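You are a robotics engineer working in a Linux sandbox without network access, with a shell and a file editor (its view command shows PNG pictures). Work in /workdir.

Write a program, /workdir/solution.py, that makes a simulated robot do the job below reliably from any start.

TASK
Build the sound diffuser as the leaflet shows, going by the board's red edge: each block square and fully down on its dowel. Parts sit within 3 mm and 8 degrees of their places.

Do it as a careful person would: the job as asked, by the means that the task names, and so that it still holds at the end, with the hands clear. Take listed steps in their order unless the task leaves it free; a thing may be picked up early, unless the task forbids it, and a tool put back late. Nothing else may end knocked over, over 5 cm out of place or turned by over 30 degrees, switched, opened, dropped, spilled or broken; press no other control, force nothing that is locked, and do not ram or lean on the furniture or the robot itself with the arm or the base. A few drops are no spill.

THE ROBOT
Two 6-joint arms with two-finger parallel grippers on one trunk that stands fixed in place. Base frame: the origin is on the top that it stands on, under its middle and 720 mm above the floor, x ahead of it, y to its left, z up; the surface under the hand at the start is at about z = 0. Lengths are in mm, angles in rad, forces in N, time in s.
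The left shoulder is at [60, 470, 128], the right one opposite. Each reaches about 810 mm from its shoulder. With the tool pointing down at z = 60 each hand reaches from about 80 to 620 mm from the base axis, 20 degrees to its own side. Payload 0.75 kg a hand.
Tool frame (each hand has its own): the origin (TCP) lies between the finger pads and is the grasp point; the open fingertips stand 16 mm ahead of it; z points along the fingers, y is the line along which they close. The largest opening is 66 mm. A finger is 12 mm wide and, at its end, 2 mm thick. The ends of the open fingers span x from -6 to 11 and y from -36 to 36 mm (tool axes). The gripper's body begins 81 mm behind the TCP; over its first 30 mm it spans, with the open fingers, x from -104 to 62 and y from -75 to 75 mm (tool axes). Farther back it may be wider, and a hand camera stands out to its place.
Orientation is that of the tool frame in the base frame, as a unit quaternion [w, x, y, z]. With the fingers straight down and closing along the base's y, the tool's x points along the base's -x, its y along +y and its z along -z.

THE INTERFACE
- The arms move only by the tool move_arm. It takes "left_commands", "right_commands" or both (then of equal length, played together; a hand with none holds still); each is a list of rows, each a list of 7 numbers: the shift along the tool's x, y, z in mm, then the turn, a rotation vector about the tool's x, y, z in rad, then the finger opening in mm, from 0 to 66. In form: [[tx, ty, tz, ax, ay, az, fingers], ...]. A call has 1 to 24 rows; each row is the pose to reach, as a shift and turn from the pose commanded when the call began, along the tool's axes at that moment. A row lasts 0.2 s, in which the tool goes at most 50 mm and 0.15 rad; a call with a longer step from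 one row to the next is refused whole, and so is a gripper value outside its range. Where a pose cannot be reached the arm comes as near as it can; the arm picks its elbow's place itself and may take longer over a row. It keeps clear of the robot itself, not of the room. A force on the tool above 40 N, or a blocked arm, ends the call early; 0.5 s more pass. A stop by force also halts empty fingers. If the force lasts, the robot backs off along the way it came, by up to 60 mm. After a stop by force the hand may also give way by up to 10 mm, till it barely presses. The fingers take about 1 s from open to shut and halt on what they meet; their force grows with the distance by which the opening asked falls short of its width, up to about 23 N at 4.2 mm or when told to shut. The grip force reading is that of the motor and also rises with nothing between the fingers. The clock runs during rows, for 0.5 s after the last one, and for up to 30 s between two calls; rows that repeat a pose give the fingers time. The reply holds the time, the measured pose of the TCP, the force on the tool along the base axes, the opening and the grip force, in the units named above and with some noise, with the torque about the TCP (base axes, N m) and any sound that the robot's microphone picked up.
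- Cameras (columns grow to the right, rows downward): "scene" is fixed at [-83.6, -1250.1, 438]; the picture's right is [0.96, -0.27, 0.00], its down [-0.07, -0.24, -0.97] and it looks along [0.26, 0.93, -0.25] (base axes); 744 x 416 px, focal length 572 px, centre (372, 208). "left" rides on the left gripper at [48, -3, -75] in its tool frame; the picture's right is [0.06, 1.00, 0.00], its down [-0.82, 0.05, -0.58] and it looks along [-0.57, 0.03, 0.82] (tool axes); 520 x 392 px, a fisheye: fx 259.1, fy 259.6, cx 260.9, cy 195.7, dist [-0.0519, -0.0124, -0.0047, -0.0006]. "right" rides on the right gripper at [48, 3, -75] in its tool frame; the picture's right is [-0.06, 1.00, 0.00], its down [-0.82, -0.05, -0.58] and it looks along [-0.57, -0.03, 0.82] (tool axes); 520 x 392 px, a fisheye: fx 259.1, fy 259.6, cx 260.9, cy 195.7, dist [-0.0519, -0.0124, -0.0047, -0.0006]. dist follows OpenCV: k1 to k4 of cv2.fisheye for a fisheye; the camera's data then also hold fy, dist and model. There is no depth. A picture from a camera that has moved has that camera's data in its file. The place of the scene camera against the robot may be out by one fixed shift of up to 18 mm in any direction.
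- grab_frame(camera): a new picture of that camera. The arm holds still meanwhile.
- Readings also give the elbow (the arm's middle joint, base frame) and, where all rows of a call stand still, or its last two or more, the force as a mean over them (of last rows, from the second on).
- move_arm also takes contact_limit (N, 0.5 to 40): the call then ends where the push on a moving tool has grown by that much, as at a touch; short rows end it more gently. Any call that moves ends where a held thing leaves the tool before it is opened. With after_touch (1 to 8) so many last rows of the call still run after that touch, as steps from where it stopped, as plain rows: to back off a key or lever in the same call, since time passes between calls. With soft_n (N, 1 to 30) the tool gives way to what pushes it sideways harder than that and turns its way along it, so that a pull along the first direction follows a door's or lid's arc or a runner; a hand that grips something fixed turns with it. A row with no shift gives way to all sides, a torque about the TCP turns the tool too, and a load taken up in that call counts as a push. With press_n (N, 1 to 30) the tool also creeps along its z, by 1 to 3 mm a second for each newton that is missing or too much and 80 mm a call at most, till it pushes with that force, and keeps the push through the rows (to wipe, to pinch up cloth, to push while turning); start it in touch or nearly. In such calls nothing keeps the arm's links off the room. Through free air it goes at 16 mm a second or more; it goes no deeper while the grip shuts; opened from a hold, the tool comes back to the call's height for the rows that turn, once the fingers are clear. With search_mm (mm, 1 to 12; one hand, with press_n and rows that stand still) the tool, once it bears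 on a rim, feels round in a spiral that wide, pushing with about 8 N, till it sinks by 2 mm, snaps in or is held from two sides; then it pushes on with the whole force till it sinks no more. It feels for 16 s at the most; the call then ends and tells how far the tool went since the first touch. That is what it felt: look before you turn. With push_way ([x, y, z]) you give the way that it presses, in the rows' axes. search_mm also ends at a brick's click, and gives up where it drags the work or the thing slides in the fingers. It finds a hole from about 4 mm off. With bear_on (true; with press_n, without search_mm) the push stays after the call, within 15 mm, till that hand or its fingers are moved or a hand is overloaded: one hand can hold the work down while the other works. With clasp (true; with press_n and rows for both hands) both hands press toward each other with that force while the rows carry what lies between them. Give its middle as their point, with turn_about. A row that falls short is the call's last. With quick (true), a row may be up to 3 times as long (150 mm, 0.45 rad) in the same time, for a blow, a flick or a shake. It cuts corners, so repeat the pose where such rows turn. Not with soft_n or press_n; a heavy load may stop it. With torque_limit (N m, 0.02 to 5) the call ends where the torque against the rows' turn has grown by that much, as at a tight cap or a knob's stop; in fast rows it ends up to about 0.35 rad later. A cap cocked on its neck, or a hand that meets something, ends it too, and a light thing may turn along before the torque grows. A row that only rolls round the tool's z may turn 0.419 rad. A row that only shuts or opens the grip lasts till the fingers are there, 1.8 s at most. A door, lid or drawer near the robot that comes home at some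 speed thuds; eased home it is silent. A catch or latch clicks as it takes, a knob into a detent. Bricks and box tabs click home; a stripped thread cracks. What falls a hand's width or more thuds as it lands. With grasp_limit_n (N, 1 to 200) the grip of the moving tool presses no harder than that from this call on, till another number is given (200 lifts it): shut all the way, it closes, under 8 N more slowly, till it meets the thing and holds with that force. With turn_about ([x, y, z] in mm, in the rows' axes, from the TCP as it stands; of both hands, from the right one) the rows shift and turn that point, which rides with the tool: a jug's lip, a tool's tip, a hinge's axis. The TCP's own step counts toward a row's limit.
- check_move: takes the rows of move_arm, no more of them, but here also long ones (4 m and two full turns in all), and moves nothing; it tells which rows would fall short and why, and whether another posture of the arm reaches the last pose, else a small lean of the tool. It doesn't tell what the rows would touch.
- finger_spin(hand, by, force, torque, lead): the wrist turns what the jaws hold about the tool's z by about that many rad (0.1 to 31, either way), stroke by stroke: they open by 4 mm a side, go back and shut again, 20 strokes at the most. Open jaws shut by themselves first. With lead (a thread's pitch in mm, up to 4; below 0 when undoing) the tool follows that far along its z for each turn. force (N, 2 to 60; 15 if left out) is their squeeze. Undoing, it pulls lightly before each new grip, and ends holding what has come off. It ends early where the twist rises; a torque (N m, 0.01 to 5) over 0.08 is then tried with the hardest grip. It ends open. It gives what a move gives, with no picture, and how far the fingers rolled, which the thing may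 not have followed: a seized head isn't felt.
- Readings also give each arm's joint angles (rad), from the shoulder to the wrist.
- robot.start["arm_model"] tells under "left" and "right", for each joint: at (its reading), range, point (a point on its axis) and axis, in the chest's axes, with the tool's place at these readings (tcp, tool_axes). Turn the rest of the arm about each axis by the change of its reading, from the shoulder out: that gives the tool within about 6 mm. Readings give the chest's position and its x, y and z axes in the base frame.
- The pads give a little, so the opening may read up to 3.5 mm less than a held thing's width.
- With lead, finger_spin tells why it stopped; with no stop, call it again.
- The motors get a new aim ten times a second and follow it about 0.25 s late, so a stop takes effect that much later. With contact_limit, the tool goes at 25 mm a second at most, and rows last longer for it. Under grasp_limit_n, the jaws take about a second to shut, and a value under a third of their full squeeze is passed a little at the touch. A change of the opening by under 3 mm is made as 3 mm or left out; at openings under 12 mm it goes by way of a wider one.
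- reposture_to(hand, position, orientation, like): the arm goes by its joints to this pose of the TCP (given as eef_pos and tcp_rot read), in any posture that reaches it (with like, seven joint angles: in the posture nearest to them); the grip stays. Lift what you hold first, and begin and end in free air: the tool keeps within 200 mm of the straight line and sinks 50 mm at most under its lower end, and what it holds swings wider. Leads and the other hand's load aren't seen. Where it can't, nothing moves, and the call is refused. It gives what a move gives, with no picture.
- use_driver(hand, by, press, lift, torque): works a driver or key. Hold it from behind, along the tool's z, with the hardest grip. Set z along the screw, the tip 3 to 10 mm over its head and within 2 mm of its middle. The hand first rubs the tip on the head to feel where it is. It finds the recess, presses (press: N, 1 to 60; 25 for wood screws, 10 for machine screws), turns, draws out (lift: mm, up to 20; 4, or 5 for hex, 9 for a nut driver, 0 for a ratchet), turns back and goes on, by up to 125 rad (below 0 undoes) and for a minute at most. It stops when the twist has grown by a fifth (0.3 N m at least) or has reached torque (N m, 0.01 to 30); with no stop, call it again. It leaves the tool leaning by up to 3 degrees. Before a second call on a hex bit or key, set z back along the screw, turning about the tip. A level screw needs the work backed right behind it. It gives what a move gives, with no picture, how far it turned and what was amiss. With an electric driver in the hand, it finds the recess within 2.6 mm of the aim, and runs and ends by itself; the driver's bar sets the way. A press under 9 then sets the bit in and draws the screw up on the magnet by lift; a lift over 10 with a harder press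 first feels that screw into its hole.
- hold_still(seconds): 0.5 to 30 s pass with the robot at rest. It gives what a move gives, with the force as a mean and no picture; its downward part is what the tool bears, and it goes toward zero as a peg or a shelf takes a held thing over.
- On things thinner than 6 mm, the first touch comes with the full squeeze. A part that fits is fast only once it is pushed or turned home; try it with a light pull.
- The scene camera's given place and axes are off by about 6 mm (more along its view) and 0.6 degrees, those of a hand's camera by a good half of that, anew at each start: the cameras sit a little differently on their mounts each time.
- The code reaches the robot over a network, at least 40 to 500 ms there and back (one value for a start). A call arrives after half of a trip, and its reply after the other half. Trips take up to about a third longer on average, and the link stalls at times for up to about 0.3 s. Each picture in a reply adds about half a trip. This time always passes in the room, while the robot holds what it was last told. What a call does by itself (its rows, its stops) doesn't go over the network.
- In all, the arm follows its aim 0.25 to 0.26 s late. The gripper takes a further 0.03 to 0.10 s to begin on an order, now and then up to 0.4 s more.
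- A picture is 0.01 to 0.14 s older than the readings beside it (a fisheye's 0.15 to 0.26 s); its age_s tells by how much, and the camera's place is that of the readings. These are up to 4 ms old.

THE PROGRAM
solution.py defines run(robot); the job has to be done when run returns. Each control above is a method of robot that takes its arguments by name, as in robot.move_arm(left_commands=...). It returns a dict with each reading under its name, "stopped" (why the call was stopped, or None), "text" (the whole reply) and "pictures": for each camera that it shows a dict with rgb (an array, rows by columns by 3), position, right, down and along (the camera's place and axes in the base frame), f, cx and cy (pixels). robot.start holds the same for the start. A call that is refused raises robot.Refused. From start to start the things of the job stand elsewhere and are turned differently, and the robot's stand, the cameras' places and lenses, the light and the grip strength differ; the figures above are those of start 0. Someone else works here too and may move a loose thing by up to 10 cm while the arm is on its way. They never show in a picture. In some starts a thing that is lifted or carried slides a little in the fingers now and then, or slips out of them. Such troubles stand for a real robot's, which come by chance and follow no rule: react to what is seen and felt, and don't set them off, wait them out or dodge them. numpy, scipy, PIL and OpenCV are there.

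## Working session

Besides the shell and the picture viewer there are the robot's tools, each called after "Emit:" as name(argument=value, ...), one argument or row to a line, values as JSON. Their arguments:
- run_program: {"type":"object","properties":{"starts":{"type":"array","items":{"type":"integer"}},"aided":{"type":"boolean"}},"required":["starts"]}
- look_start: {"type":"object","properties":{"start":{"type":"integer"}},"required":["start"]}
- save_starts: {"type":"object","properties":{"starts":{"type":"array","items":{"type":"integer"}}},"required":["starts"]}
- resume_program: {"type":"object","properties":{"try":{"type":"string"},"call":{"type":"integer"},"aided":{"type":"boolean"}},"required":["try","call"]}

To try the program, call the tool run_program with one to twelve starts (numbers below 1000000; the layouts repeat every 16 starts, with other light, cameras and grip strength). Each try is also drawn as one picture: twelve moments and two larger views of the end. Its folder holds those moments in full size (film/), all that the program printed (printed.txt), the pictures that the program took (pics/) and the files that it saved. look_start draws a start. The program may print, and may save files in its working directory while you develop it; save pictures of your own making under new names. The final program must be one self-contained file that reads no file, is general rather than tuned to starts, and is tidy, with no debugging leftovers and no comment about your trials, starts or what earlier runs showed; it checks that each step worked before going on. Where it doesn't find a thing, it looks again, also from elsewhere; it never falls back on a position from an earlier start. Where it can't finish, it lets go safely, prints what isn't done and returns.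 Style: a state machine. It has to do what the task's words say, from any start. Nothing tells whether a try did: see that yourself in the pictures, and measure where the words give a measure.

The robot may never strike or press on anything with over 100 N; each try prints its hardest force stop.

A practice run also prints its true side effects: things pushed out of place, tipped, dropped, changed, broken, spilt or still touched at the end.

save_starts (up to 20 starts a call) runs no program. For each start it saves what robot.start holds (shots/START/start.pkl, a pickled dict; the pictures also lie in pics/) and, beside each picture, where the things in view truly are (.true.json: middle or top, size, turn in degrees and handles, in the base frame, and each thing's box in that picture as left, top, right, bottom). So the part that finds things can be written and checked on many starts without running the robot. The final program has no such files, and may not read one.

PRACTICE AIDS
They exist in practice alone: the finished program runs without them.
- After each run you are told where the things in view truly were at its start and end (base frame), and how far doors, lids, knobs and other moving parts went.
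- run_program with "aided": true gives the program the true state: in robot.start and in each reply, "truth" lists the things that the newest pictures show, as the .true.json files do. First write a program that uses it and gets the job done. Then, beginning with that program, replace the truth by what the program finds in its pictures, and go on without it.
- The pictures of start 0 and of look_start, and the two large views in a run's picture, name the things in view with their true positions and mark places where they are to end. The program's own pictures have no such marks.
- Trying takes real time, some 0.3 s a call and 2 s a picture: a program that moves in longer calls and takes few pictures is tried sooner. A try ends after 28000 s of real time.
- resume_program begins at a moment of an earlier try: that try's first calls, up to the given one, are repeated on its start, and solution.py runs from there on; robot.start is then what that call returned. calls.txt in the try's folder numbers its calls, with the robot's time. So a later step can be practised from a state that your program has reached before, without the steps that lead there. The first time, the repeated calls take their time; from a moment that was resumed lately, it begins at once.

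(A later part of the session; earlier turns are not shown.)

```bash
cd /workdir && cat src/6_finding.py src/7_scene.py
```

```text
# ---------------------------------------------------------------- finding things

# How the plan's squares look in shade and light.
PRINTED = {
    YELLOW: "412f1a 533c21 906a3a a67f42 ba9650",
    BLUE: "1a1c20 222628 333f49 3d4d63",
    ORANGE: "482414 6a301c 8f4129 af4f2f",
    BROWN: "1e120f 2b1d1a 4b3b37 524039",
}


def find_board(view):
    """The board's pose by its red edge and pale floor, or None."""
    xs, ys, near = np.arange(40, 660, 4), np.arange(-400, 400, 4), np.arange(-144, 145, 4)
    at = view.at(view.project(grid(xs, ys, [22])))
    seen = (COLOUR_TABLE[view.index[at]][:, [RED, FLOOR]] - 0.3) * view.free[at][:, None]
    seen = seen.reshape(len(xs), len(ys), 2).astype(np.float32)
    best, place = 0.15, None
    for yaw in np.arange(0, 360, 4) * DEG:
        x, y, _ = (grid(near, near, [0]) @ rot_z(yaw)).T
        red, floor = np.abs(x + INNER_X + RIM_WIDTH / 2) < 0.7 * RIM_WIDTH, np.abs(x) < INNER_X
        pattern = np.c_[8 * red, floor] * (np.abs(y) < INNER_Y)[:, None]
        pattern = (pattern / pattern.sum()).reshape(len(near), len(near), 2).astype(np.float32)
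        _, score, _, (j, i) = cv2.minMaxLoc(cv2.matchTemplate(seen, pattern, cv2.TM_CCORR))
        if score > best:
            best, place = score, pose((xs[i] - near[0], ys[j] - near[0], 0), rot_z(yaw))
    return place


def find_leaflet(views):
    """The leaflet, by the dark outline of its plan, or None."""
    along = np.linspace(-0.85, 0.85, 6)
    outward = np.array([[1, 0, 0], [-1, 0, 0], [0, 1, 0], [0, -1, 0]])[:, None]
    unit = outward + outward[..., [1, 0, 2]] * along[:, None]
    outline = Leaflet.printed(unit * [INNER_X + RIM_WIDTH, INNER_Y + RIM_WIDTH, 0])
    lights = [cv2.GaussianBlur(np.log(view.rgb.mean(2) + 12), (0, 0), 1) for view in views]

    def contrast(feet, R, margin):
        total = count = 0
        for view, light in zip(views, lights):
            paper, ink = (view.at(view.project(feet[:, None, None] + (outline + m * outward) @ R.T))
                          for m in (margin, -margin))
            free = view.free[paper] & view.free[ink]
            total += (np.tanh(light[paper] - light[ink]) * free).sum(2)
            count += free.sum(2)
        return np.sort(total / (count + 3), 1) @ [0.25, 0.35, 0.25, 0.15]

    def placed(x):
        return pose((x[0], x[1], 0), rot_z(x[2]) @ rot_y(-Leaflet.LEAN))

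    feet, tries = grid(np.arange(440, 600, 6), np.arange(-400, 200, 6), [0]), []
    for yaw in np.arange(-15, 16, 7.5) * DEG:
        scores = contrast(feet, placed((0, 0, yaw))[:3, :3], 6)
        tries.append((scores.max(), *feet[scores.argmax(), :2], yaw))
    rough = np.array(max(tries)[1:])

    def sharpness(change):
        T = placed(rough + change)
        return np.mean([contrast(T[None, :3, 3], T[:3, :3], margin) for margin in (2, 3, 4.5)])

    change, score = climb(sharpness, np.array([4, 4, 4 * DEG]))
    return Leaflet(placed(rough + change)) if score > 0.3 else None


def find_dowels(views, board):
    """The cells where a dowel stands out from the floor on both its sides."""
    points = apply(board.world(), np.array([raised(Board.seat(cell), 10)[:3, 3] for cell in CELLS]))
    votes = np.zeros(len(CELLS))
    for view in views:
        side = np.cross(points - view.origin, [0, 0, 1])
        side *= 2 * DOWEL_RADIUS / np.linalg.norm(side, axis=1, keepdims=True)
        pixels = view.project(np.stack([points, points - side, points + side], 1))
        features = colour_features(view.colours(pixels))
        contrast = np.linalg.norm(features[:, 1:] - features[:, :1], axis=2).min(1)
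        votes += (np.minimum(contrast, 2) - 1) * view.free[view.at(pixels)].all(1)
    return [cell for cell, vote in zip(CELLS, votes) if vote > 0]


def read_plan(views, leaflet, cells):
    """Which kind of block goes in each of the cells, or None where the pictures leave doubt."""
    def look_of(view, points):
        pixels = view.project(apply(leaflet.world(), Leaflet.printed(points)))
        return colour_features(np.median(view.colours(pixels), 1)), view.free[view.at(pixels)].all(1)

    edges = grid(np.array([-1, 1]) * (INNER_X + RIM_WIDTH / 2), range(-80, 81, 20), [0])
    redness = sum((look[0, 1] - look[1, 1]) * seen.all()
                  for look, seen in (look_of(view, edges.reshape(2, -1, 3)) for view in views))
    patch = grid((-9, 0, 9), (-9, 0, 9), [0])
    squares = np.array([Board.seat(cell)[:3, 3] + patch for cell in cells]) * np.sign(redness)
    votes = np.zeros((len(cells), len(PRINTED)))
    for view in views:
        look, seen = look_of(view, squares)
        likeness = np.array([np.exp(-0.5 * ((look[:, None] - swatch_features(s)) ** 2).sum(2)).sum(1)
                             for s in PRINTED.values()]).T
        votes += likeness / (likeness.sum(1, keepdims=True) + 0.003) * seen[:, None]
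    second, first = np.sort(votes, 1)[:, -2:].T
    if not redness or (first < 1.5 * second + 0.7).any():
        return None
    return {cell: list(PRINTED)[i] for cell, i in zip(cells, votes.argmax(1))}


def in_the_open(view, block, others):
    """The pixels where neither a nearer block nor one of the same colour is in the way."""
    def distance(thing):
        return np.linalg.norm(apply(thing.world(view.q), np.array(thing.box.centre))[:2]
                              - view.origin[:2])

    free = view.free.copy()
    for other in others:
        if other is not block and (other.kind == block.kind or distance(other) < distance(block)):
            free &= view.silhouette(other) == 0
    return free


def coverage(view, block, others):
    """How many of the block's pixels are in view, and the share of its colour on and round them."""
    free, mask = in_the_open(view, block, others), view.silhouette(block)
    inside = free & (mask > 0)
    around = free & (cv2.dilate(mask, np.ones((13, 13))) > cv2.dilate(mask, np.ones((5, 5))))
    on, off = (COLOUR_TABLE[view.index[part], block.kind].sum() / (part.sum() + 1)
               for part in (inside, around))
    return inside.sum(), on, off


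def match_silhouette(views, block, others, steps, about=None):
    """Shifts and turns the block till it covers its colour best; returns how well it does.

    steps (mm and degrees) are along the block's axes, or those of the pose about.
    """
    maps = [(2 * COLOUR_TABLE[view.index, block.kind] - 1) * in_the_open(view, block, others)
            for view in views]
    area = sum(int(view.silhouette(block).sum()) for view in views) + 1
    steps = np.multiply(steps, Frame.UNITS)
    ways, steps = np.eye(6)[steps > 0], steps[steps > 0]
    start, pivot = block.local, pose() if about is None else inverse(block.world()) @ about

    def score(x):
        change = x @ ways
        block.local = start @ pivot @ pose(change[:3], rot(change[3:])) @ inverse(pivot)
        masks = [view.silhouette(block) for view in views]
        total = sum(cv2.mean(m, mask)[0] * cv2.countNonZero(mask) for m, mask in zip(maps, masks))
        return total - 0.002 * area * np.abs(x / steps).sum()

    return score(climb(score, steps)[0])


def likely_spots(views, kind, known, height):
    """Places on the table where the views agree on this colour up to this height, best first."""
    xs, ys = np.arange(-40, 690, 5), np.arange(-580, 581, 5)
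    hits, looks = np.zeros((2, len(xs) * len(ys)))
    other_kinds = [k for k in HEIGHTS if k != kind]
    for view in views:
        chance = COLOUR_TABLE[view.index, kind]
        counts = view.free * (1 - 0.8 * COLOUR_TABLE[:, other_kinds].sum(1)[view.index])
        for block in known:
            if block.kind == kind:
                counts[view.silhouette(block) > 0] = 0
        ground = grid(xs, ys, [0])
        near = np.linalg.norm(ground - view.origin, axis=1) < 520
        for z in np.linspace(6, height - 6, 4):
            at = view.at(view.project(ground[near] + [0, 0, z]))
            hits[near] += chance[at] * counts[at]
            looks[near] += counts[at]
    hits, looks = (cv2.blur(a.reshape(len(xs), len(ys)), (7, 7)) for a in (hits, looks))
    score = hits / (looks + 1)
    peaks = np.argwhere((score > 0.5) & (score == cv2.dilate(score, np.ones((9, 9)))))
    return [(xs[i], ys[j]) for i, j in sorted(peaks, key=lambda peak: -score[tuple(peak)])]


def examine(views, kind, spot, known):
    """A block of this kind fitted at the spot, and how sure that is, from 0 to 1."""
    block = Block(kind, pose((*spot, 0)))

    def size(view):
        mask = view.silhouette(block) > 0
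        return (mask & view.free).sum() ** 2 / (mask.sum() + 1)

    views = sorted(views, key=size)[-3:]
    fits = []
    for yaw in (0, 45 * DEG):
        block.local = pose((*spot, 0), rot_z(yaw))
        fits.append((match_silhouette(views, block, known, (4, 4, 0, 0, 0, 15)), block.local))
    block.local = max(fits, key=lambda fit: fit[0])[1]
    area, on, off = np.array([coverage(view, block, known) for view in views]).T
    return block, area @ (on - off) / (area.sum() + 100)


# ---------------------------------------------------------------- what is where

ROOM = Frame(pose())
FIXTURES = [Box(GREY, ROOM, (350, 0, -50), (900, 900, 50)),  # the table
            Box(GREY, ROOM, (770, 0, 300), (50, 900, 300)),  # the wall behind it
            Box(GREY, ROOM, (0, 0, 300), (25, 25, 300))]  # the robot's trunk
WIDE, NORMAL, NARROW = (16, 12, 8, 5, 3, 2), (8, 5, 3, 2, 2), (4, 2, 2)
JITTER = [0.3, 0.3, 0.3, 0.07, 0.07, 0.07]


class Scene:
    """The board, the leaflet and the blocks, kept up to date together with the calibration."""

    def __init__(self, arms):
        self.filter = Filter()
        self.board = self.leaflet = None
        self.cells, self.plan, self.blocks = CELLS, {}, []
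        self.fit, self.expected = Counter(), Counter()
        for arm in arms:
            self.filter.reset(arm.base, [5, 5, 2, 0.4, 0.4, 1.2])
            self.filter.reset(arm.joints, [0, 0.5, 0.5, 4, 1.5, 4])
            self.filter.reset(arm.tool, JITTER)
            self.filter.reset(arm.camera, [3, 3, 3, 0.4, 0.4, 0.4])

    def placed(self):
        return {block.cell: block for block in self.blocks if block.cell}

    def loose(self):
        return [block for block in self.blocks if block.parent is None]

    def open_cells(self):
        return [cell for cell in self.cells if cell not in self.placed()]

    def missing(self):
        return Counter(self.plan.values()) - Counter(block.kind for block in self.blocks)

    def boxes(self, without=None):
        return (self.board.boxes(self.open_cells()) + ([self.leaflet.box()] if self.leaflet else [])
                + [block.box for block in self.blocks if block is not without])

    def obstacles(self, without=None):
        return Solids(self.boxes(without) + FIXTURES)

    def observe(self, view, reaches=NORMAL):
        """Refines the calibration and all that the picture shows."""
        view.arm.tool.local = pose()
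        self.filter.reset(view.arm.tool, JITTER)
        self.filter.loosen(view.arm.joints, [0.02, 0.02, 0.02, 0.05, 0.05, 0.05])
        for block in self.loose():
            self.filter.loosen(block, [0.3, 0.3, 0, 0, 0, 0.5])
        self.fit, self.expected = self.filter.update(view, self.boxes(), reaches)

    def agreement(self, *frames):
        """The share of these things' edges that the last picture showed where expected."""
        return sum(self.fit[f] for f in frames) / (sum(self.expected[f] for f in frames) + 1)

    def board_agreement(self):
        return self.agreement(self.board, *self.placed().values())

    def put(self, block, parent, local, sigma, about=None):
        """Notes that the block now rides on this parent: a tool, the board, or None."""
        if block not in self.blocks:
            self.blocks.append(block)
        block.parent, block.local, block.cell = parent, local, None
        self.filter.reset(block, sigma, about)

    def forget(self, block):
        self.blocks.remove(block)
        self.filter.remove(block)

    def review(self, views, *rounds):
        """Fits the views in rounds that each start from the same doubt; returns how well."""
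        saved = self.filter.save()
        for reaches in rounds:
            self.filter.restore(saved, keep_poses=True)
            shares = []
            for view in views:
                self.observe(view, reaches)
                shares.append(self.agreement(*self.expected))
        for view in views:
            view.arm.tool.local = pose()
            view.place()
        return np.mean(shares)

    def sight_board(self, views):
        """The board's pose as one arm's views give it, or None; roughly calibrates that arm."""
        for first in views:
            first.place()
            place = find_board(first)
            if place is not None:
                saved, self.board = self.filter.save(), Board(place)
                self.filter.reset(self.board, [50, 50, 0, 0, 0, 20])
                found = self.review([first, *views], WIDE, WIDE) > 0.5
                self.filter.restore(saved, keep_poses=found)
                if found:
                    return self.board.local
        return None

    def calibrate(self, views, sightings):
        """Brings the two arms to agree on the board, given where each of them saw it."""
        first, second = sightings.values()
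        half = difference(first, second) / 2
        self.board = Board(pose(first[:3, 3] + half[:3], rot(half[3:]) @ first[:3, :3]))
        self.filter.reset(self.board, [50, 50, 0, 0, 0, 20])
        for arm, place in sightings.items():
            arm.base.local = self.board.local @ inverse(place) @ arm.base.local
        self.review(views, WIDE, NORMAL)
        self.cells = find_dowels(views, self.board)

    def discover(self, views):
        """Looks in the views for the blocks that the plan needs and that aren't known."""
        for kind in sorted(self.missing(), reverse=True):
            for spot in likely_spots(views, kind, self.blocks, HEIGHTS[kind])[:10]:
                if not self.missing()[kind]:
                    break
                block, sureness = examine(views, kind, spot, self.blocks)
                middle = apply(block.world(), np.array([block.box.centre]))
                if sureness > 0.48 and self.obstacles().gaps(middle).min() > 12:
                    self.put(block, None, block.local, [5, 5, 0, 0, 0, 8])

    def drop_vanished(self, view):
        """Forgets the loose blocks that should be in the picture and aren't; True if any."""
        gone = []
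        for block in self.loose():
            area, on, _ = coverage(view, block, self.blocks)
            if area > 600 and on < 0.45 and self.agreement(block) < 0.35:
                gone.append(block)
        for block in gone:
            self.forget(block)
        return bool(gone)

    def take(self, block, arm, hold):
        """Notes that the fingers have shut on the block, which centres and squares it."""
        off = difference(pose(), inverse(arm.tool.world()) @ block.world() @ hold)
        local = pose(off[:3] * [1, 0, 1], rot_y(off[4])) @ inverse(hold)
        self.put(block, arm.tool, local, [1.5, 0.6, 1.5, 0.5, 2, 0.5], about=arm.tool.world())

    def observe_holding(self, view, block):
        """Like observe, allowing for the block to have slid; False if it isn't seen."""
        tool = view.arm.tool.world()
        self.filter.loosen(block, [0.3, 0.05, 0.3, 0.05, 0.4, 0.05], about=tool)
        saved = self.filter.save()
        self.observe(view)
        if self.agreement(block) < 0.6:
            self.filter.restore(saved)
            view.place()
            match_silhouette([view], block, self.blocks, (2, 0, 3, 0, 4, 0), about=tool)
            self.filter.loosen(block, [3, 0.3, 3, 0.3, 4, 0.3], about=tool)
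            self.observe(view, WIDE + NARROW)
        return self.agreement(block) > 0.3

    def seating(self, block, cell):
        """How far a block on the board is off its seat: aside, up, leaning and turned."""
        off = inverse(Board.seat(cell)) @ block.local
        turn = (np.arctan2(off[1, 0], off[0, 0]) / DEG + 45) % 90 - 45
        return np.array([np.hypot(*off[:2, 3]), off[2, 3], np.arccos(min(off[2, 2], 1)) / DEG, turn])

    def seat(self, block, cell):
        """Notes that the block is down on its dowel."""
        local = Board.seat(cell) @ pose(R=rot_z(self.seating(block, cell)[3] * DEG))
        self.put(block, self.board, local, [0.3, 0.3, 0.2, 0.15, 0.15, 1.5])
        block.cell = cell
```

```bash
cd /workdir && cat src/8_planning.py src/9_states.py
```

```text
# ---------------------------------------------------------------- planning

Grip = namedtuple("Grip", "tilt depth")
Move = namedtuple("Move", "cost arm block hold goal cell")
GRIPS = [Grip(tilt * DEG, depth) for tilt in (0, 10, 20, 28, -12) for depth in (6, 15)]
QUARTERS = [pose(R=rot_z(k * np.pi / 2)) for k in range(4)]
RELAY_COST = 4


def hold_of(block, grip):
    """The tool's pose in the frame of a block that it holds with this grip."""
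    return tool_pose((0, 0, block.height - grip.depth), 0, grip.tilt)


def hand_points(opening):
    """Points over the fingers, the gripper's body and the cameras, in the tool's frame."""
    sections = [(16, -3, 10, 3), (0, -6, 14, 8), (-12, -9, 18, 12), (-25, -12, 22, 16),
                (-38, -16, 26, 20), (-50, -20, 30, 26), (-62, -23, 30, 40)]
    finger = np.concatenate([grid(np.linspace(low, high, 3), np.linspace(0, out, 3), [z])
                             for z, low, high, out in sections]) + [0, opening / 2, 0]
    return np.r_[finger, finger * [1, -1, 1],
                 grid(range(-30, 31, 15), range(-75, 76, 15), [-78]),
                 grid(range(-104, -30, 15), range(-30, 31, 15), [-81, -125]),
                 grid((34, 48, 62), (-18, 0, 18), [-60, -90])]


HAND = hand_points(OPEN)


def awkwardness(arm, T, obstacles, rise):
    """What it costs to bring the tool straight down to T from rise above; inf if it can't be."""
    q = np.array([arm.solve(raised(T, height)) for height in (0, rise)])
    slack = min((q - JOINT_LOW).min(), (JOINT_HIGH - q).min())
    if slack < 0:
        return np.inf
    gap = obstacles.gaps(apply(T, HAND)).min()
    if gap < 2.5:
        return np.inf
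    return 6 / min(gap, 25) + 0.15 / (slack + 0.1) + 0.1 * abs(q[0, 5])


def grip_cost(block, grip):
    """Leaning hides the foot of a tall block from the camera, and a deep grip is firmer."""
    return (grip.tilt / DEG / 22) ** 4 * block.height / 100 + 0.4 * (grip.depth < 10)


def best_turn(arm, place, hold, obstacles, rise):
    """The cheapest of the four quarter turns of a hold on a block at this place, with its cost."""
    return min(((awkwardness(arm, place @ turn @ hold, obstacles, rise), turn) for turn in QUARTERS),
               key=lambda choice: choice[0])


def neighbours(scene, cell):
    """The placed blocks round a cell, each with the way in which it lies."""
    return [(np.subtract(other, cell), block) for other, block in scene.placed().items()
            if np.abs(np.subtract(other, cell)).max() == 1]


class Planner:
    """Chooses which block goes where, with which hand and grip."""

    def __init__(self, scene, arms):
        self.scene, self.arms = scene, arms

    def pickings(self, block):
        """For each arm and grip that can take the block: the cost and the quarter turn."""
        return self.ways(block, block.world(), 25)

    def settings(self, block, cell):
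        """The same for setting the block into the cell."""
        rise = max([DOWEL_LENGTH] + [other.height for _, other in neighbours(self.scene, cell)])
        return self.ways(block, raised(self.scene.board.world() @ Board.seat(cell), 4), rise + 4)

    def ways(self, block, place, rise):
        obstacles = self.scene.obstacles(without=block)
        ways = {(arm, grip): best_turn(arm, place, hold_of(block, grip), obstacles, rise)
                for arm in self.arms for grip in GRIPS}
        return {key: way for key, way in ways.items() if np.isfinite(way[0])}

    @staticmethod
    def joined(block, pickings, settings, place, parent=None, cell=None):
        """The cheapest move that picks and sets with one arm and grip, or None."""
        moves = []
        for arm, grip in (key for key in pickings if key in settings):
            (first, taken), (second, given) = pickings[arm, grip], settings[arm, grip]
            moves.append(Move(first + second + grip_cost(block, grip), arm, block,
                              taken @ hold_of(block, grip),
                              Frame(place @ given @ inverse(taken), parent), cell))
        return min(moves, key=lambda move: move.cost, default=None)

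    def free_places(self, block):
        """Poses on the table with room around them, those between the arms first."""
        obstacles = Solids(self.scene.boxes() + FIXTURES[1:])
        spots = grid(range(110, 480, 20), range(-300, 301, 20), [0])
        room = np.array([obstacles.gaps(spot + [[0, 0, 15]]).min() for spot in spots])
        order = np.argsort(np.hypot(spots[:, 0] - 60, 470 + np.abs(spots[:, 1]))
                           - 3 * np.minimum(room, 75))
        return [pose(spots[i], rot_z(yaw * DEG)) for i in order if room[i] > 45 for yaw in (0, 45)]

    def relay(self, block, pickings, settings=None):
        """A move to a free place, if given one from which one of the settings can follow."""
        moves = []
        for place in self.free_places(block)[:60]:
            there = self.ways(block, place, 25)
            move = self.joined(block, pickings, there, place)
            onward = self.joined(block, there, there if settings is None else settings, place)
            if move and onward:
                moves.append(move._replace(cost=move.cost + onward.cost))
            if len(moves) == 6:
                break
        return min(moves, key=lambda move: move.cost, default=None)

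    def next_move(self, kind):
        """The next move toward placing the blocks of this kind, or None."""
        scene = self.scene
        blocks = [block for block in scene.loose() if block.kind == kind]
        cells = [cell for cell in scene.open_cells() if scene.plan[cell] == kind]
        if not blocks:
            return None
        pickings = [self.pickings(block) for block in blocks]
        settings = [self.settings(blocks[0], cell) for cell in cells]
        moves, costs = {}, np.zeros((len(blocks), len(cells)))
        for (i, block), (j, cell) in itertools.product(enumerate(blocks), enumerate(cells)):
            move = self.joined(block, pickings[i], settings[j], Board.seat(cell), scene.board, cell)
            costs[i, j] = RELAY_COST + min([cost + grip_cost(block, grip) for (_, grip), (cost, _)
                                            in settings[j].items()], default=100)
            if move and move.cost < costs[i, j]:
                moves[i, j], costs[i, j] = move, move.cost
        pairs = sorted(zip(*linear_sum_assignment(costs)), key=lambda pair: costs[pair])
        for i, j in pairs:
            move = moves.get((i, j)) or self.relay(blocks[i], pickings[i], settings[j])
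            if move:
                return move
        return self.make_room(blocks[pairs[0][0]])

    def make_room(self, block):
        """A move that takes a near neighbour of the block out of the way, or None."""
        def distance(other):
            return np.linalg.norm(difference(block.world(), other.world())[:2])

        for other in sorted(self.scene.loose(), key=distance)[1:4]:
            move = self.relay(other, self.pickings(other)) if distance(other) < 120 else None
            if move:
                return move
        return None

    def route(self, arm, end, held=None):
        """Stations that take the hand up, clear across and down to the end."""
        obstacles, start, points = self.scene.obstacles(without=held), arm.tool.world(), HAND
        if held:
            outline = grid(*[(-1, 0, 1)] * 2, np.linspace(-1, 1, 5)) * held.box.half
            points = np.r_[HAND, apply(held.local, outline + held.box.centre)]
        choices = []
        for height, detour in itertools.product(range(70, 290, 20), (0, 90, 180)):
            over = [raised(T, max(0, height - T[2, 3])) for T in (start, end)]
            if detour:
                over.insert(1, pose((-detour, 0, 0)) @ arm.line(*over, [0.5])[0])
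            choices.append((height + detour, over))
        best = -np.inf, None
        for _, over in sorted(choices, key=lambda choice: choice[0]):
            gap = min(obstacles.gaps(apply(T, points)).min() for pair in zip(over, over[1:])
                      for T in arm.line(*pair, np.linspace(0, 1, 14)))
            best = max(best, (gap, over), key=lambda choice: choice[0])
            if gap > 25:
                break
        over = [T for T in best[1]
                if min(np.abs(T - start).max(), np.abs(T - end).max()) > 1]
        return [*over, end]


# ---------------------------------------------------------------- the state machine

# Where the left hand looks from: x, y, z, heading and tilt. The right hand mirrors them.
MIDDLE_OUTLOOKS = [(300, 70, 235, 70, 10), (320, 50, 205, 90, 5), (270, 40, 200, 25, 0),
                   (250, 130, 170, 50, 20), (320, 90, 200, -5, 35), (330, 0, 200, 0, 45),
                   (380, 160, 175, 125, 20)]
SIDE_OUTLOOKS = [(430, 270, 230, 0, 0), (490, 350, 220, 10, 10), (380, 400, 230, 90, 0),
                 (250, 320, 230, 0, 0), (140, 200, 230, 90, 0), (170, 80, 215, 80, 5)]
PARKED = (260, 330, 230, 30, 0)
HOVER = 4.5  # how far over a dowel or a neighbour's top a block is lined up
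STALL = 5  # how far a sinking block may trail its aim before it counts as resting on something
SEATED = [2.5, 1.8, 2.5, 5]  # limits for what Scene.seating gives


class GiveUp(Exception):
    """A step has failed too often."""


class Builder:
    """Each state is a method that does one step, checks it and returns the next state."""

    def __init__(self, robot):
        self.robot = robot
        self.arms = [Arm(robot, "left"), Arm(robot, "right")]
        self.scene = Scene(self.arms)
        self.planner = Planner(self.scene, self.arms)
        self.arm = self.move = self.block = None
        self.views, self.gates = [], []
        self.tries = Counter()

    def run(self):
        state = self.survey
        while state:
            try:
                state = state()
            except (Blocked, self.robot.Refused):
                state = self.recover
            except GiveUp as reason:
                print(f"Giving up: {reason}.")
                state = self.finish

    # ------------------------------------------------------------ shared steps

    def attempt(self, trouble, limit, subject=None):
        self.tries[trouble, subject] += 1
        if self.tries[trouble, subject] > limit:
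            raise GiveUp(trouble)
        return self.tries[trouble, subject] - 1

    def held(self):
        return self.block if self.block and self.block.parent is self.arm.tool else None

    def go(self, T):
        self.arm.travel(*self.planner.route(self.arm, T, self.held()))

    def use(self, arm):
        """Makes this the working arm; the other one waits at its own side."""
        if arm is not self.arm:
            self.go(self.arm.outlook(*PARKED))
            self.arm = arm

    def look(self, reaches=NORMAL):
        view = self.arm.picture()
        self.scene.observe(view, reaches)
        return view

    def still_holding(self):
        return SIDE - 4.5 < self.arm.width < SIDE + 3

    def height(self):
        return -difference(self.block.world(), self.move.goal.world())[2]

    def target(self, height):
        """Where the held block should be at this height: a little clear of the neighbours."""
        ways = [way for way, other in neighbours(self.scene, self.move.cell)
                if other.height < height + 6] if self.move.cell else []
        taller = [way for way, other in neighbours(self.scene, self.move.cell)
                  if other.height > height - 20] if ways else [(0, 0)]
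        aside = -1.5 * np.sign(np.max(taller + [(0, 0)], 0) + np.min(taller + [(0, 0)], 0))
        return pose(self.scene.board.world()[:3, :3] @ [*aside, height]) @ self.move.goal.world()

    # ------------------------------------------------------------ finding things

    def survey(self):
        turn = 25 * self.attempt("the board is not found", 3)
        for arm in self.arms:
            arm.reposture(arm.outlook(*PARKED))
        tours = {}
        for self.arm in self.arms:
            tours[self.arm] = views = []
            for x, y, z, heading, tilt in [*MIDDLE_OUTLOOKS, *SIDE_OUTLOOKS, PARKED]:
                self.arm.travel(self.arm.outlook(x, y + turn, z, heading - turn, tilt))
                views.append(self.arm.picture())
            self.arm.white = white_of(views)
            for view in views:
                view.develop(self.arm.white)
        middle = len(MIDDLE_OUTLOOKS)
        sightings = {arm: self.scene.sight_board(views[:middle]) for arm, views in tours.items()}
        if any(place is None for place in sightings.values()):
            return self.survey
        self.views = [view for pair in zip(*tours.values()) for view in pair]
        self.scene.calibrate(self.views[:2 * middle], sightings)
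        return self.read_leaflet

    def read_leaflet(self):
        scene, views = self.scene, self.views[:2 * len(MIDDLE_OUTLOOKS)]
        scene.leaflet = find_leaflet(views)
        for aside in (0, -60, 60, -120, 120, -200, 200):
            x, y = scene.leaflet.world()[:2, 3] if scene.leaflet else (450, 0)
            self.use(self.arms[int(y + aside < 0)])
            heading = -np.arctan2(aside, 250) if scene.leaflet else 0
            self.go(tool_pose((x - 120, y + aside, 175), heading, 35 * DEG))
            views.append(self.look())
            scene.leaflet = find_leaflet(views)
            scene.plan = scene.leaflet and read_plan(views, scene.leaflet, scene.cells) or {}
            if scene.plan:
                scene.discover(self.views)
                scene.review(self.views, WIDE, NORMAL)
                return self.choose
        raise GiveUp("the leaflet cannot be read")

    def search(self):
        scene = self.scene
        turn = 20 * (self.attempt("a block is not found", 8) % 3)
        views = []
        for arm in sorted(self.arms, key=lambda arm: arm is not self.arm):
            self.use(arm)
            for x, y, z, heading, tilt in [*MIDDLE_OUTLOOKS, *SIDE_OUTLOOKS, PARKED]:
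                self.go(arm.outlook(x, y, z, heading - turn, tilt))
                views.append(self.look())
            scene.discover(views)
            if not scene.missing():
                break
        scene.review(views, WIDE)
        return self.choose

    # ------------------------------------------------------------ moving one block

    def choose(self):
        scene = self.scene
        if not scene.open_cells():
            return self.finish
        if scene.missing():
            return self.search
        kind = min((scene.plan[cell] for cell in scene.open_cells()), key=HEIGHTS.get)
        self.move = self.planner.next_move(kind)
        if self.move is None:
            raise GiveUp(f"no {NAMES[kind]} block can be brought to its place")
        self.block = self.move.block
        self.attempt("a block cannot be moved", 8, self.block)
        return self.approach

    def approach(self):
        self.use(self.move.arm)
        self.arm.opening = OPEN
        depth = self.block.height - self.move.hold[2, 3]
        self.go(raised(self.block.world() @ self.move.hold, depth + 65))
        if self.scene.drop_vanished(self.look(WIDE)):
            return self.choose
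        self.arm.travel(raised(self.block.world() @ self.move.hold, depth + 25))
        if self.scene.drop_vanished(self.look()):
            return self.choose
        return self.grasp

    def grasp(self):
        arm, T = self.arm, self.block.world() @ self.move.hold
        arm.travel(raised(T, 3), pace=0.4)
        arm.steer(arm.tool, T, within=1.5, height_within=1.5)
        arm.set_fingers(SHUT)
        if not self.still_holding():
            arm.set_fingers(OPEN)
            return self.choose
        self.scene.take(self.block, arm, self.move.hold)
        return self.lift

    def lift(self):
        self.arm.travel(raised(self.arm.tool.world(), 30), pace=0.5)
        if not (self.still_holding() and self.scene.observe_holding(self.arm.picture(), self.block)):
            return self.lost
        return self.carry

    def carry(self):
        cell = self.move.cell
        tops = {other.height for _, other in neighbours(self.scene, cell)} if cell else set()
        self.gates = sorted(tops | {DOWEL_LENGTH if cell else 3}, reverse=True)
        self.go(self.target(self.gates[0] + 14) @ inverse(self.block.local))
        return self.align

    def align(self):
        height = self.gates[0] + HOVER
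        for _ in range(4):
            if not (self.still_holding()
                    and self.scene.observe_holding(self.arm.picture(), self.block)):
                return self.lost
            off = difference(self.block.world(), self.target(height))
            self.arm.steer(self.block, self.target(height), within=0.5)
            if np.linalg.norm(off[:3]) < 3:
                break
        return self.lower

    def lower(self):
        gate, end = self.gates[0], self.gates[1] + HOVER + 1 if self.gates[1:] else -0.5
        lag = 0
        while self.height() > end + 1:
            height = max(end, self.height() - (7 if end + 9 < self.height() < gate - 3 else 3.5))
            goal = self.target(height)
            if self.height() < DOWEL_LENGTH - 3:
                goal[:2, 3] = self.block.world()[:2, 3]
            self.arm.nudge(self.block.world(), goal)
            lag = max(0, lag + self.height() - height)
            if not self.still_holding():
                return self.lost
            if lag > STALL:
                return self.release if self.height() < DOWEL_LENGTH - 7 else self.back_off
        self.gates.pop(0)
        return self.align if self.gates else self.release

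    def back_off(self):
        self.attempt("a block does not go onto its dowel", 10, self.block)
        self.arm.steer(self.block, self.target(self.gates[0] + HOVER + 5), within=3, height_within=3)
        self.scene.filter.loosen(self.scene.board, [1, 1, 0, 0, 0, 0.4])
        return self.align

    def release(self):
        scene, arm, block = self.scene, self.arm, self.block
        place = block.world()
        arm.set_fingers(OPEN)
        if self.move.cell:
            scene.put(block, scene.board, self.move.goal.local, [1, 1, 4, 2, 2, 4])
            scene.filter.loosen(scene.board, [0.5, 0.5, 0, 0, 0, 0.2])
        else:
            scene.put(block, None, pose(place[:3, 3] * [1, 1, 0], self.move.goal.local[:3, :3]),
                      [3, 3, 0, 0, 0, 4])
        arm.travel(raised(arm.tool.world(), 50), pace=0.5)
        return self.verify if self.move.cell else self.choose

    def verify(self):
        scene, block, cell = self.scene, self.block, self.move.cell
        self.look(NARROW)
        if scene.agreement(block) > 0.4 and (np.abs(scene.seating(block, cell)) < SEATED).all():
            scene.seat(block, cell)
            return self.choose
        print("NOT SEATED")
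        scene.seat(block, cell)
        return self.choose

    # ------------------------------------------------------------ mishaps and the end

    def lost(self):
        self.scene.forget(self.block)
        self.block = None
        self.arm.travel(raised(self.arm.tool.world(), 40))
        self.arm.set_fingers(OPEN)
        return self.choose

    def recover(self):
        raise GiveUp("blocked")

    def finish(self):
        self.arm.set_fingers(OPEN)
        self.go(self.arm.outlook(*PARKED))
        for cell in self.scene.open_cells():
            print(f"Not done: row {cell[0] + 1}, column {cell[1] + 1}.")


def run(robot):
    Builder(robot).run()
```

```bash
cd /workdir && cat dev_tail.py summ.py seg.sh show.py; cut -c1-200 src/3_palette.py; cat train.py collect.py; ls runs
```

```text
# ================= development wrapper
import pickle,traceback,time as _time,os
np.set_printoptions(precision=1,suppress=True,linewidth=220)
class _Rec:
    def __init__(s,robot): s.r=robot;s.log=[];s.Refused=robot.Refused;s.start=robot.start;s.t=0;s.truth=None
    def __getattr__(s,name):
        def f(**k):
            try: r=getattr(s.r,name)(**k)
            except s.Refused as e: s.log.append((name,k,str(e)));print('REFUSED',name,e);raise
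            c={a:b for a,b in r.items() if a!='pictures'};c['pictures']={h:{a:b for a,b in p.items() if a!='rgb'} for h,p in (r.get('pictures') or {}).items()}
            s.log.append((name,k,c));s.t=r.get('t',s.t)
            for a,b in r.items():
                if 'sound' in a or 'out of reach' in a or (a=='stopped' and b): print('  !!',len(s.log),a,b)
            return r
        return f
_B=None
def _d(x): return np.r_[x[:3],x[3:]/DEG]
def _wrap(cls,name,after=None,before=None):
    g=getattr(cls,name)
    def f(s,*a,**k):
        if before: before(s,*a,**k)
        r=g(s,*a,**k)
        if after: after(s,r,*a,**k)
        return r
    f.__name__=name;setattr(cls,name,f)
def _state(n):
    def b(s):
        m=s.move;x=''
        if n=='approach': x='%s %s at %s -> %s cost %.1f tilt %.0f depth %.0f'%(m.arm.hand,NAMES[m.block.kind],m.block.world()[:3,3],m.cell or m.goal.world()[:3,3],m.cost,np.arctan2(m.hold[2,0],-m.hold[2,2])/-DEG,m.block.height-m.hold[2,3])
        print('STATE',n,'call',len(s.robot.log),'t',s.robot.t,x)
    return b
for _n in STATE_NAMES:
    if hasattr(Builder,_n): _wrap(Builder,_n,before=_state(_n))
_wrap(Arm,'picture',after=lambda s,v: setattr(v,'n',len(s.robot.log)))
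_OBS={}
def _obs(s,r,v,reaches=None):
    _OBS[v.n]=(v.arm.hand,v.T.copy(),v.arm.white,v.arm.width,[(b.kind,b.frame.world(v.q),b.centre,b.half) for b in s.boxes()])
    if v.n==len(_B.robot.log) and _B.block in s.blocks:
        b=_B.block;x=''
        if b.parent is v.arm.tool: x='inhand %s err %s'%(_d(difference(pose(),b.local@_B.move.hold)),_d(difference(_B.move.goal.world(),b.world())))
        elif b.parent is s.board and _B.move.cell: x='seating %s'%s.seating(b,_B.move.cell)
        else: x='at %s'%b.world()[:3,3]
        print('   obs',v.n,'all %.2f board %.2f block %.2f/%d'%(s.agreement(*s.expected),s.board_agreement(),s.agreement(b),s.expected[b]),x,'bd',_d(difference(pose(),s.board.local))[[0,1,5]])
_wrap(Scene,'observe',after=_obs)
def _nb(s,now,goal): s._rel=inverse(s.tool.world())@now;s._q=s.joints.read;s._a=s.aim
_wrap(Arm,'nudge',before=_nb,after=lambda s,r,now,goal: print('      nudge',len(s.robot.log),'z %.1f'%goal[2,3],'was',_d(difference(goal,now))[:3],'now',_d(difference(goal,s.tool.world()@s._rel)),'da',(s.aim-s._a)*1e3,'lag',(s.aim+sag(s.joints.read)-s.joints.read)*1e3,'F',s.force))
def run(robot):
    global _B
    r=_Rec(robot);_B=Builder(r);t0=_time.process_time()
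    try: _B.run()
    except Exception: print('CRASH',traceback.format_exc())
    print('END t',r.t,'calls',len(r.log),'placed',len(_B.scene.placed()),'cpu',round(_time.process_time()-t0))
    pickle.dump((r.log,_OBS),open(os.environ.get('LOGNAME_','log.pkl'),'wb'))
    print(' '*3000)
import sys,glob,re
AB=dict(survey='V',read_leaflet='F',search='S',choose='',grasp='',lift='',carry='',align='a',lower='',back_off='B',release='r',verify='',lost='L',recover='X',finish='.',inspect='I',press='P',relocate_board='D',reseat='R',withdraw='W')
for d in sorted(glob.glob(f'/workdir/runs/{sys.argv[1]}*')):
    o=d.split('/')[-1]+' ';n=0
    for l in open(d+'/printed.txt'):
        w=l.split()
        if not w: continue
        if w[0]=='STATE':
            if w[1]=='approach':
                m=re.search(r'-> (\(.*\)|\[.*\]) cost (\S+) tilt (\S+) depth (\S+)',l);c=re.sub(r'\D','',m[1]) if m[1][0]=='(' else '*'
                o+=' %s:%s%s%s/%d%s '%(w[3],w[6][0],dict(yellow='Y',blue='B',orange='O',brown='N')[w[7]],c,float(m[3]),'d' if float(m[4])>10 else '')
            else: o+=AB.get(w[1],'<'+w[1]+'>')
        elif w[0] in('obs','nudge') or l.startswith('Not done'): n+=l.startswith('Not done')
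        else: o+=' ['+l.strip()[:150]+']'
    print(o,'notdone',n,'\n')
#!/bin/bash
# seg.sh run from to [nonudge]
awk -v a=$2 -v b=$3 -v nn=$4 '{n=($1=="STATE")?$4:$2} n+0>=a && n+0<=b && !(nn && $1=="nudge")' /workdir/runs/$1*/printed.txt | sed -E 's/ +/ /g; s/\[ /[/g; s/ \]/]/g; s/([0-9])\.([] ])/\1\2/g; s/^ nudge//; s/STATE //' | cut -c1-170
from lab import *
def load(run):
    d=glob.glob(f'/workdir/runs/{run}*')[0];log,obs=pickle.load(open(d+'/log.pkl','rb'));fs=sorted(glob.glob(d+'/pics/*.png'),key=lambda f:int(f.split('/')[-1].split('_')[0]))[3:]
    idx=[i+1 for i,e in enumerate(log) if e[0]=='grab_frame'];return log,obs,dict(zip(idx,fs))
def view(L,n):
    log,obs,fs=L;h,T,white,width,bx=obs[n];a=Arm(None,h);a.white=white;a.width=width
    v=View(dict(log[n-1][2]['pictures'][h],rgb=cv2.imread(fs[n])[...,::-1]),a);v.T=T;v.origin=T[:3,3]
    return v,[Box(k,Frame(W),c,hf) for k,W,c,hf in bx]
if __name__=='__main__':
    L=load(sys.argv[1]);mode=sys.argv[2];ims=[]
    for n in map(int,sys.argv[3:]):
        n=min(L[1],key=lambda k:abs(k-n));v,bx=view(L,n)
        for m in mode:
            if m=='o': im=draw(v,bx,1)
            if m=='O': im=draw(v,bx,2)[:520,200:840]
            if m=='c': im=classes(v)
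            if m=='C': im=cv2.resize(classes(v),None,fx=2,fy=2)[:520,200:840]
            if m=='r': im=v.raw[...,::-1].copy()
            if m=='R': im=cv2.resize(v.raw[...,::-1],None,fx=2,fy=2,interpolation=cv2.INTER_CUBIC)[:520,200:840]
            im=im.copy();cv2.putText(im,str(n),(5,20),0,.6,(255,255,255),2);ims.append(im)
    mont(ims,'/workdir/v/a.png',min(len(ims),2 if mode.isupper() or len(ims)==4 else 3))


# ---------------------------------------------------------------- pictures

# How each kind of surface looks, from deep shade to glare.
SWATCHES = {
    YELLOW: "2d2112 53391d 553c1b 704c1e 63562f 775b2e 726d43 8d7337 9d7832 b29c4a ac9857 d8cb68 "
            "d2c37b dee184 faf7ac eeffca f9ffc0 e9ffde",
    BLUE: "171a20 232a2c 1f2a36 252f32 21304f 314462 2f497e 435f9c 3f67b8 5089d9 5b8ccf 89addf",
    ORANGE: "2e170e 35180b 59280f 5d2813 5b2a16 903d1d a9451d cb5c25 c66625 ff9c3b ffbe4c ffb970",
    BROWN: "190f0c 251712 241813 2a1c18 2e1d16 34231c 38251d 4d3429 51392f 623d2c 5e3f31 64483a",
    RED: "5b1b17 9a473d c6352a d64334 d74d3f b38991",
    FLOOR: "2a2416 7f6849 86725b 877460 927c64 917c65 a0886f a48c75 baa088 c7ad99 d3b9a4 dac1ae",
    GREY: "161210 26221f 26241d 302c29 383627 4f3c0d 38372a 2f5626 5e2c23 5c6134 338e3b 565454 "
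          "585759 5c5b5d 626268 65656c 757987 d0e0ff",
}
from lab import *
from scipy.optimize import minimize
from scipy.cluster.vq import kmeans2
import textwrap
rng=np.random.default_rng(0)
def train(A,counts=(12,12,12,12,6,12,18),N=7000):
    A=A.copy();A[:,3]=LOOKS_LIKE[A[:,3].astype(int)]
    A=np.r_[A,np.c_[rng.uniform(225,255,(len(A)//200,1))*[.95,1,1.06],np.full(len(A)//200,GREY)]]
    A=np.concatenate([A[rng.choice(np.flatnonzero(A[:,3]==k),N*(2 if k==GREY else 1))] for k in range(7)])
    dim=(A[:,:3].max(1)<215)&(A[:,:3].max(1)>60)&(rng.random(len(A))<.35);A[dim,:3]*=rng.uniform(.4,1,(dim.sum(),1))
    X=colour_features(np.clip(A[:,:3]*np.exp(rng.normal(0,.012,(len(A),3))+rng.normal(-.03,.08,(len(A),1))),0,255)).astype(float);y=A[:,3].astype(int)
    M=np.array([[1,14,0],[1,-14,11],[1,0,-11.]]);Mi=np.linalg.inv(M)
    S0=np.concatenate([kmeans2(X[y==k],n,minit='++',seed=1)[0] for k,n in enumerate(counts)]);c=np.repeat(np.arange(7),counts);own=(y[:,None]==c)
    def f(s):
        S=s.reshape(-1,3);z=2*X@S.T-(S*S).sum(1);z-=z.max(1,keepdims=True);p=np.exp(z);p/=p.sum(1,keepdims=True);t=(p*own).sum(1)
        g=-(p*own-p*t[:,None])/(t+.03)[:,None];f.t=t;f.p=p;L=S@Mi;ex=L-np.clip(L,np.log(12),np.log(267))
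        return -np.log(t+.03).sum()+6*((S-S0)**2).sum()+3e4*(ex**2).sum(),(2*g.T@X-2*g.sum(0)[:,None]*S+12*(S-S0)+6e4*ex@Mi.T).ravel()
    r=minimize(f,S0.ravel(),jac=True,method='L-BFGS-B',options=dict(maxiter=200))
    print(np.array([[f.p[y==k][:,c==j].sum(1).mean() for j in range(7)] for k in range(7)]))
    rgb=np.clip(np.round(np.exp(r.x.reshape(-1,3)@Mi)-12),0,255).astype(int);t='\n\n# ---------------------------------------------------------------- pictures\n\n# How each kind of surface looks, from deep shade to glare.\nSWATCHES = {\n'
    for k,n in enumerate('YELLOW BLUE ORANGE BROWN RED FLOOR GREY'.split()):
        w=['%02x%02x%02x'%tuple(a) for a in sorted(rgb[c==k].tolist(),key=sum)];L=[' '.join(w[i:i+12]) for i in range(0,len(w),12)]
        t+=f'    {n}: "'+(' "\n'+' '*(6+len(n))+'"').join(L)+'",\n'
    open('src/3_palette.py','w').write(t+'}\n')
def base():
    D=pickle.load(open('lab1.pkl','rb'));C=pickle.load(open('cal3.pkl','rb'));A=[]
    for (s,h),d in D.items():
        if s in C: w=white_of([v for v in C[s][0] if v.arm.hand==h])
        else:
            st,log=pickle.load(open(f'runs/004_start{s}/log.pkl','rb'));w=white_of([View(e[3]['pictures'][h],Arm(None,h)) for e in log if e[0]=='pic' and e[1]==h][:14])
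        A.append(d/np.r_[w,1])
    A=np.concatenate(A);np.save('lab1.npy',A);return A
if __name__=='__main__': train(np.concatenate([np.load(f) for f in sys.argv[1:]]),(18,12,12,12,6,12,18))
from show import *
def collect(run,last=10**9,step=1):
    L=load(run);D=[];d=glob.glob(f'runs/{run}*')[0]
    ok={int(l.split()[1]):float(l.split()[3])>.6 and float(l.split()[7].split('/')[0])>.45 for l in open(d+'/printed.txt') if l.startswith('   obs')}
    for n in [n for n in ok if ok[n] and n<last][::step]:
        v,bx=view(L,n);x=labelled(v,bx);x[:,:3]/=v.arm.white;D.append(x)
    return np.concatenate(D)
if __name__=='__main__':
    A=np.concatenate([collect(a.split(':')[0],int((a+':99999').split(':')[1])) for a in sys.argv[2:]]);A=A[np.random.permutation(len(A))[:200000]];np.save(sys.argv[1],A);print(np.bincount(A[:,3].astype(int)))
002_start3
003_start3
004_start0
004_start2
004_start7
005_start3
006_start0
007_start0
008_start17
008_start18
008_start19
008_start20
008_start21
008_start22
008_start24
008_start25
008_start26
008_start27
008_start29
008_start30
009_start17
010_start17
010_start18
010_start19
010_start22
011_start22
012_start22
013_start22
014_start22
015_start22
```

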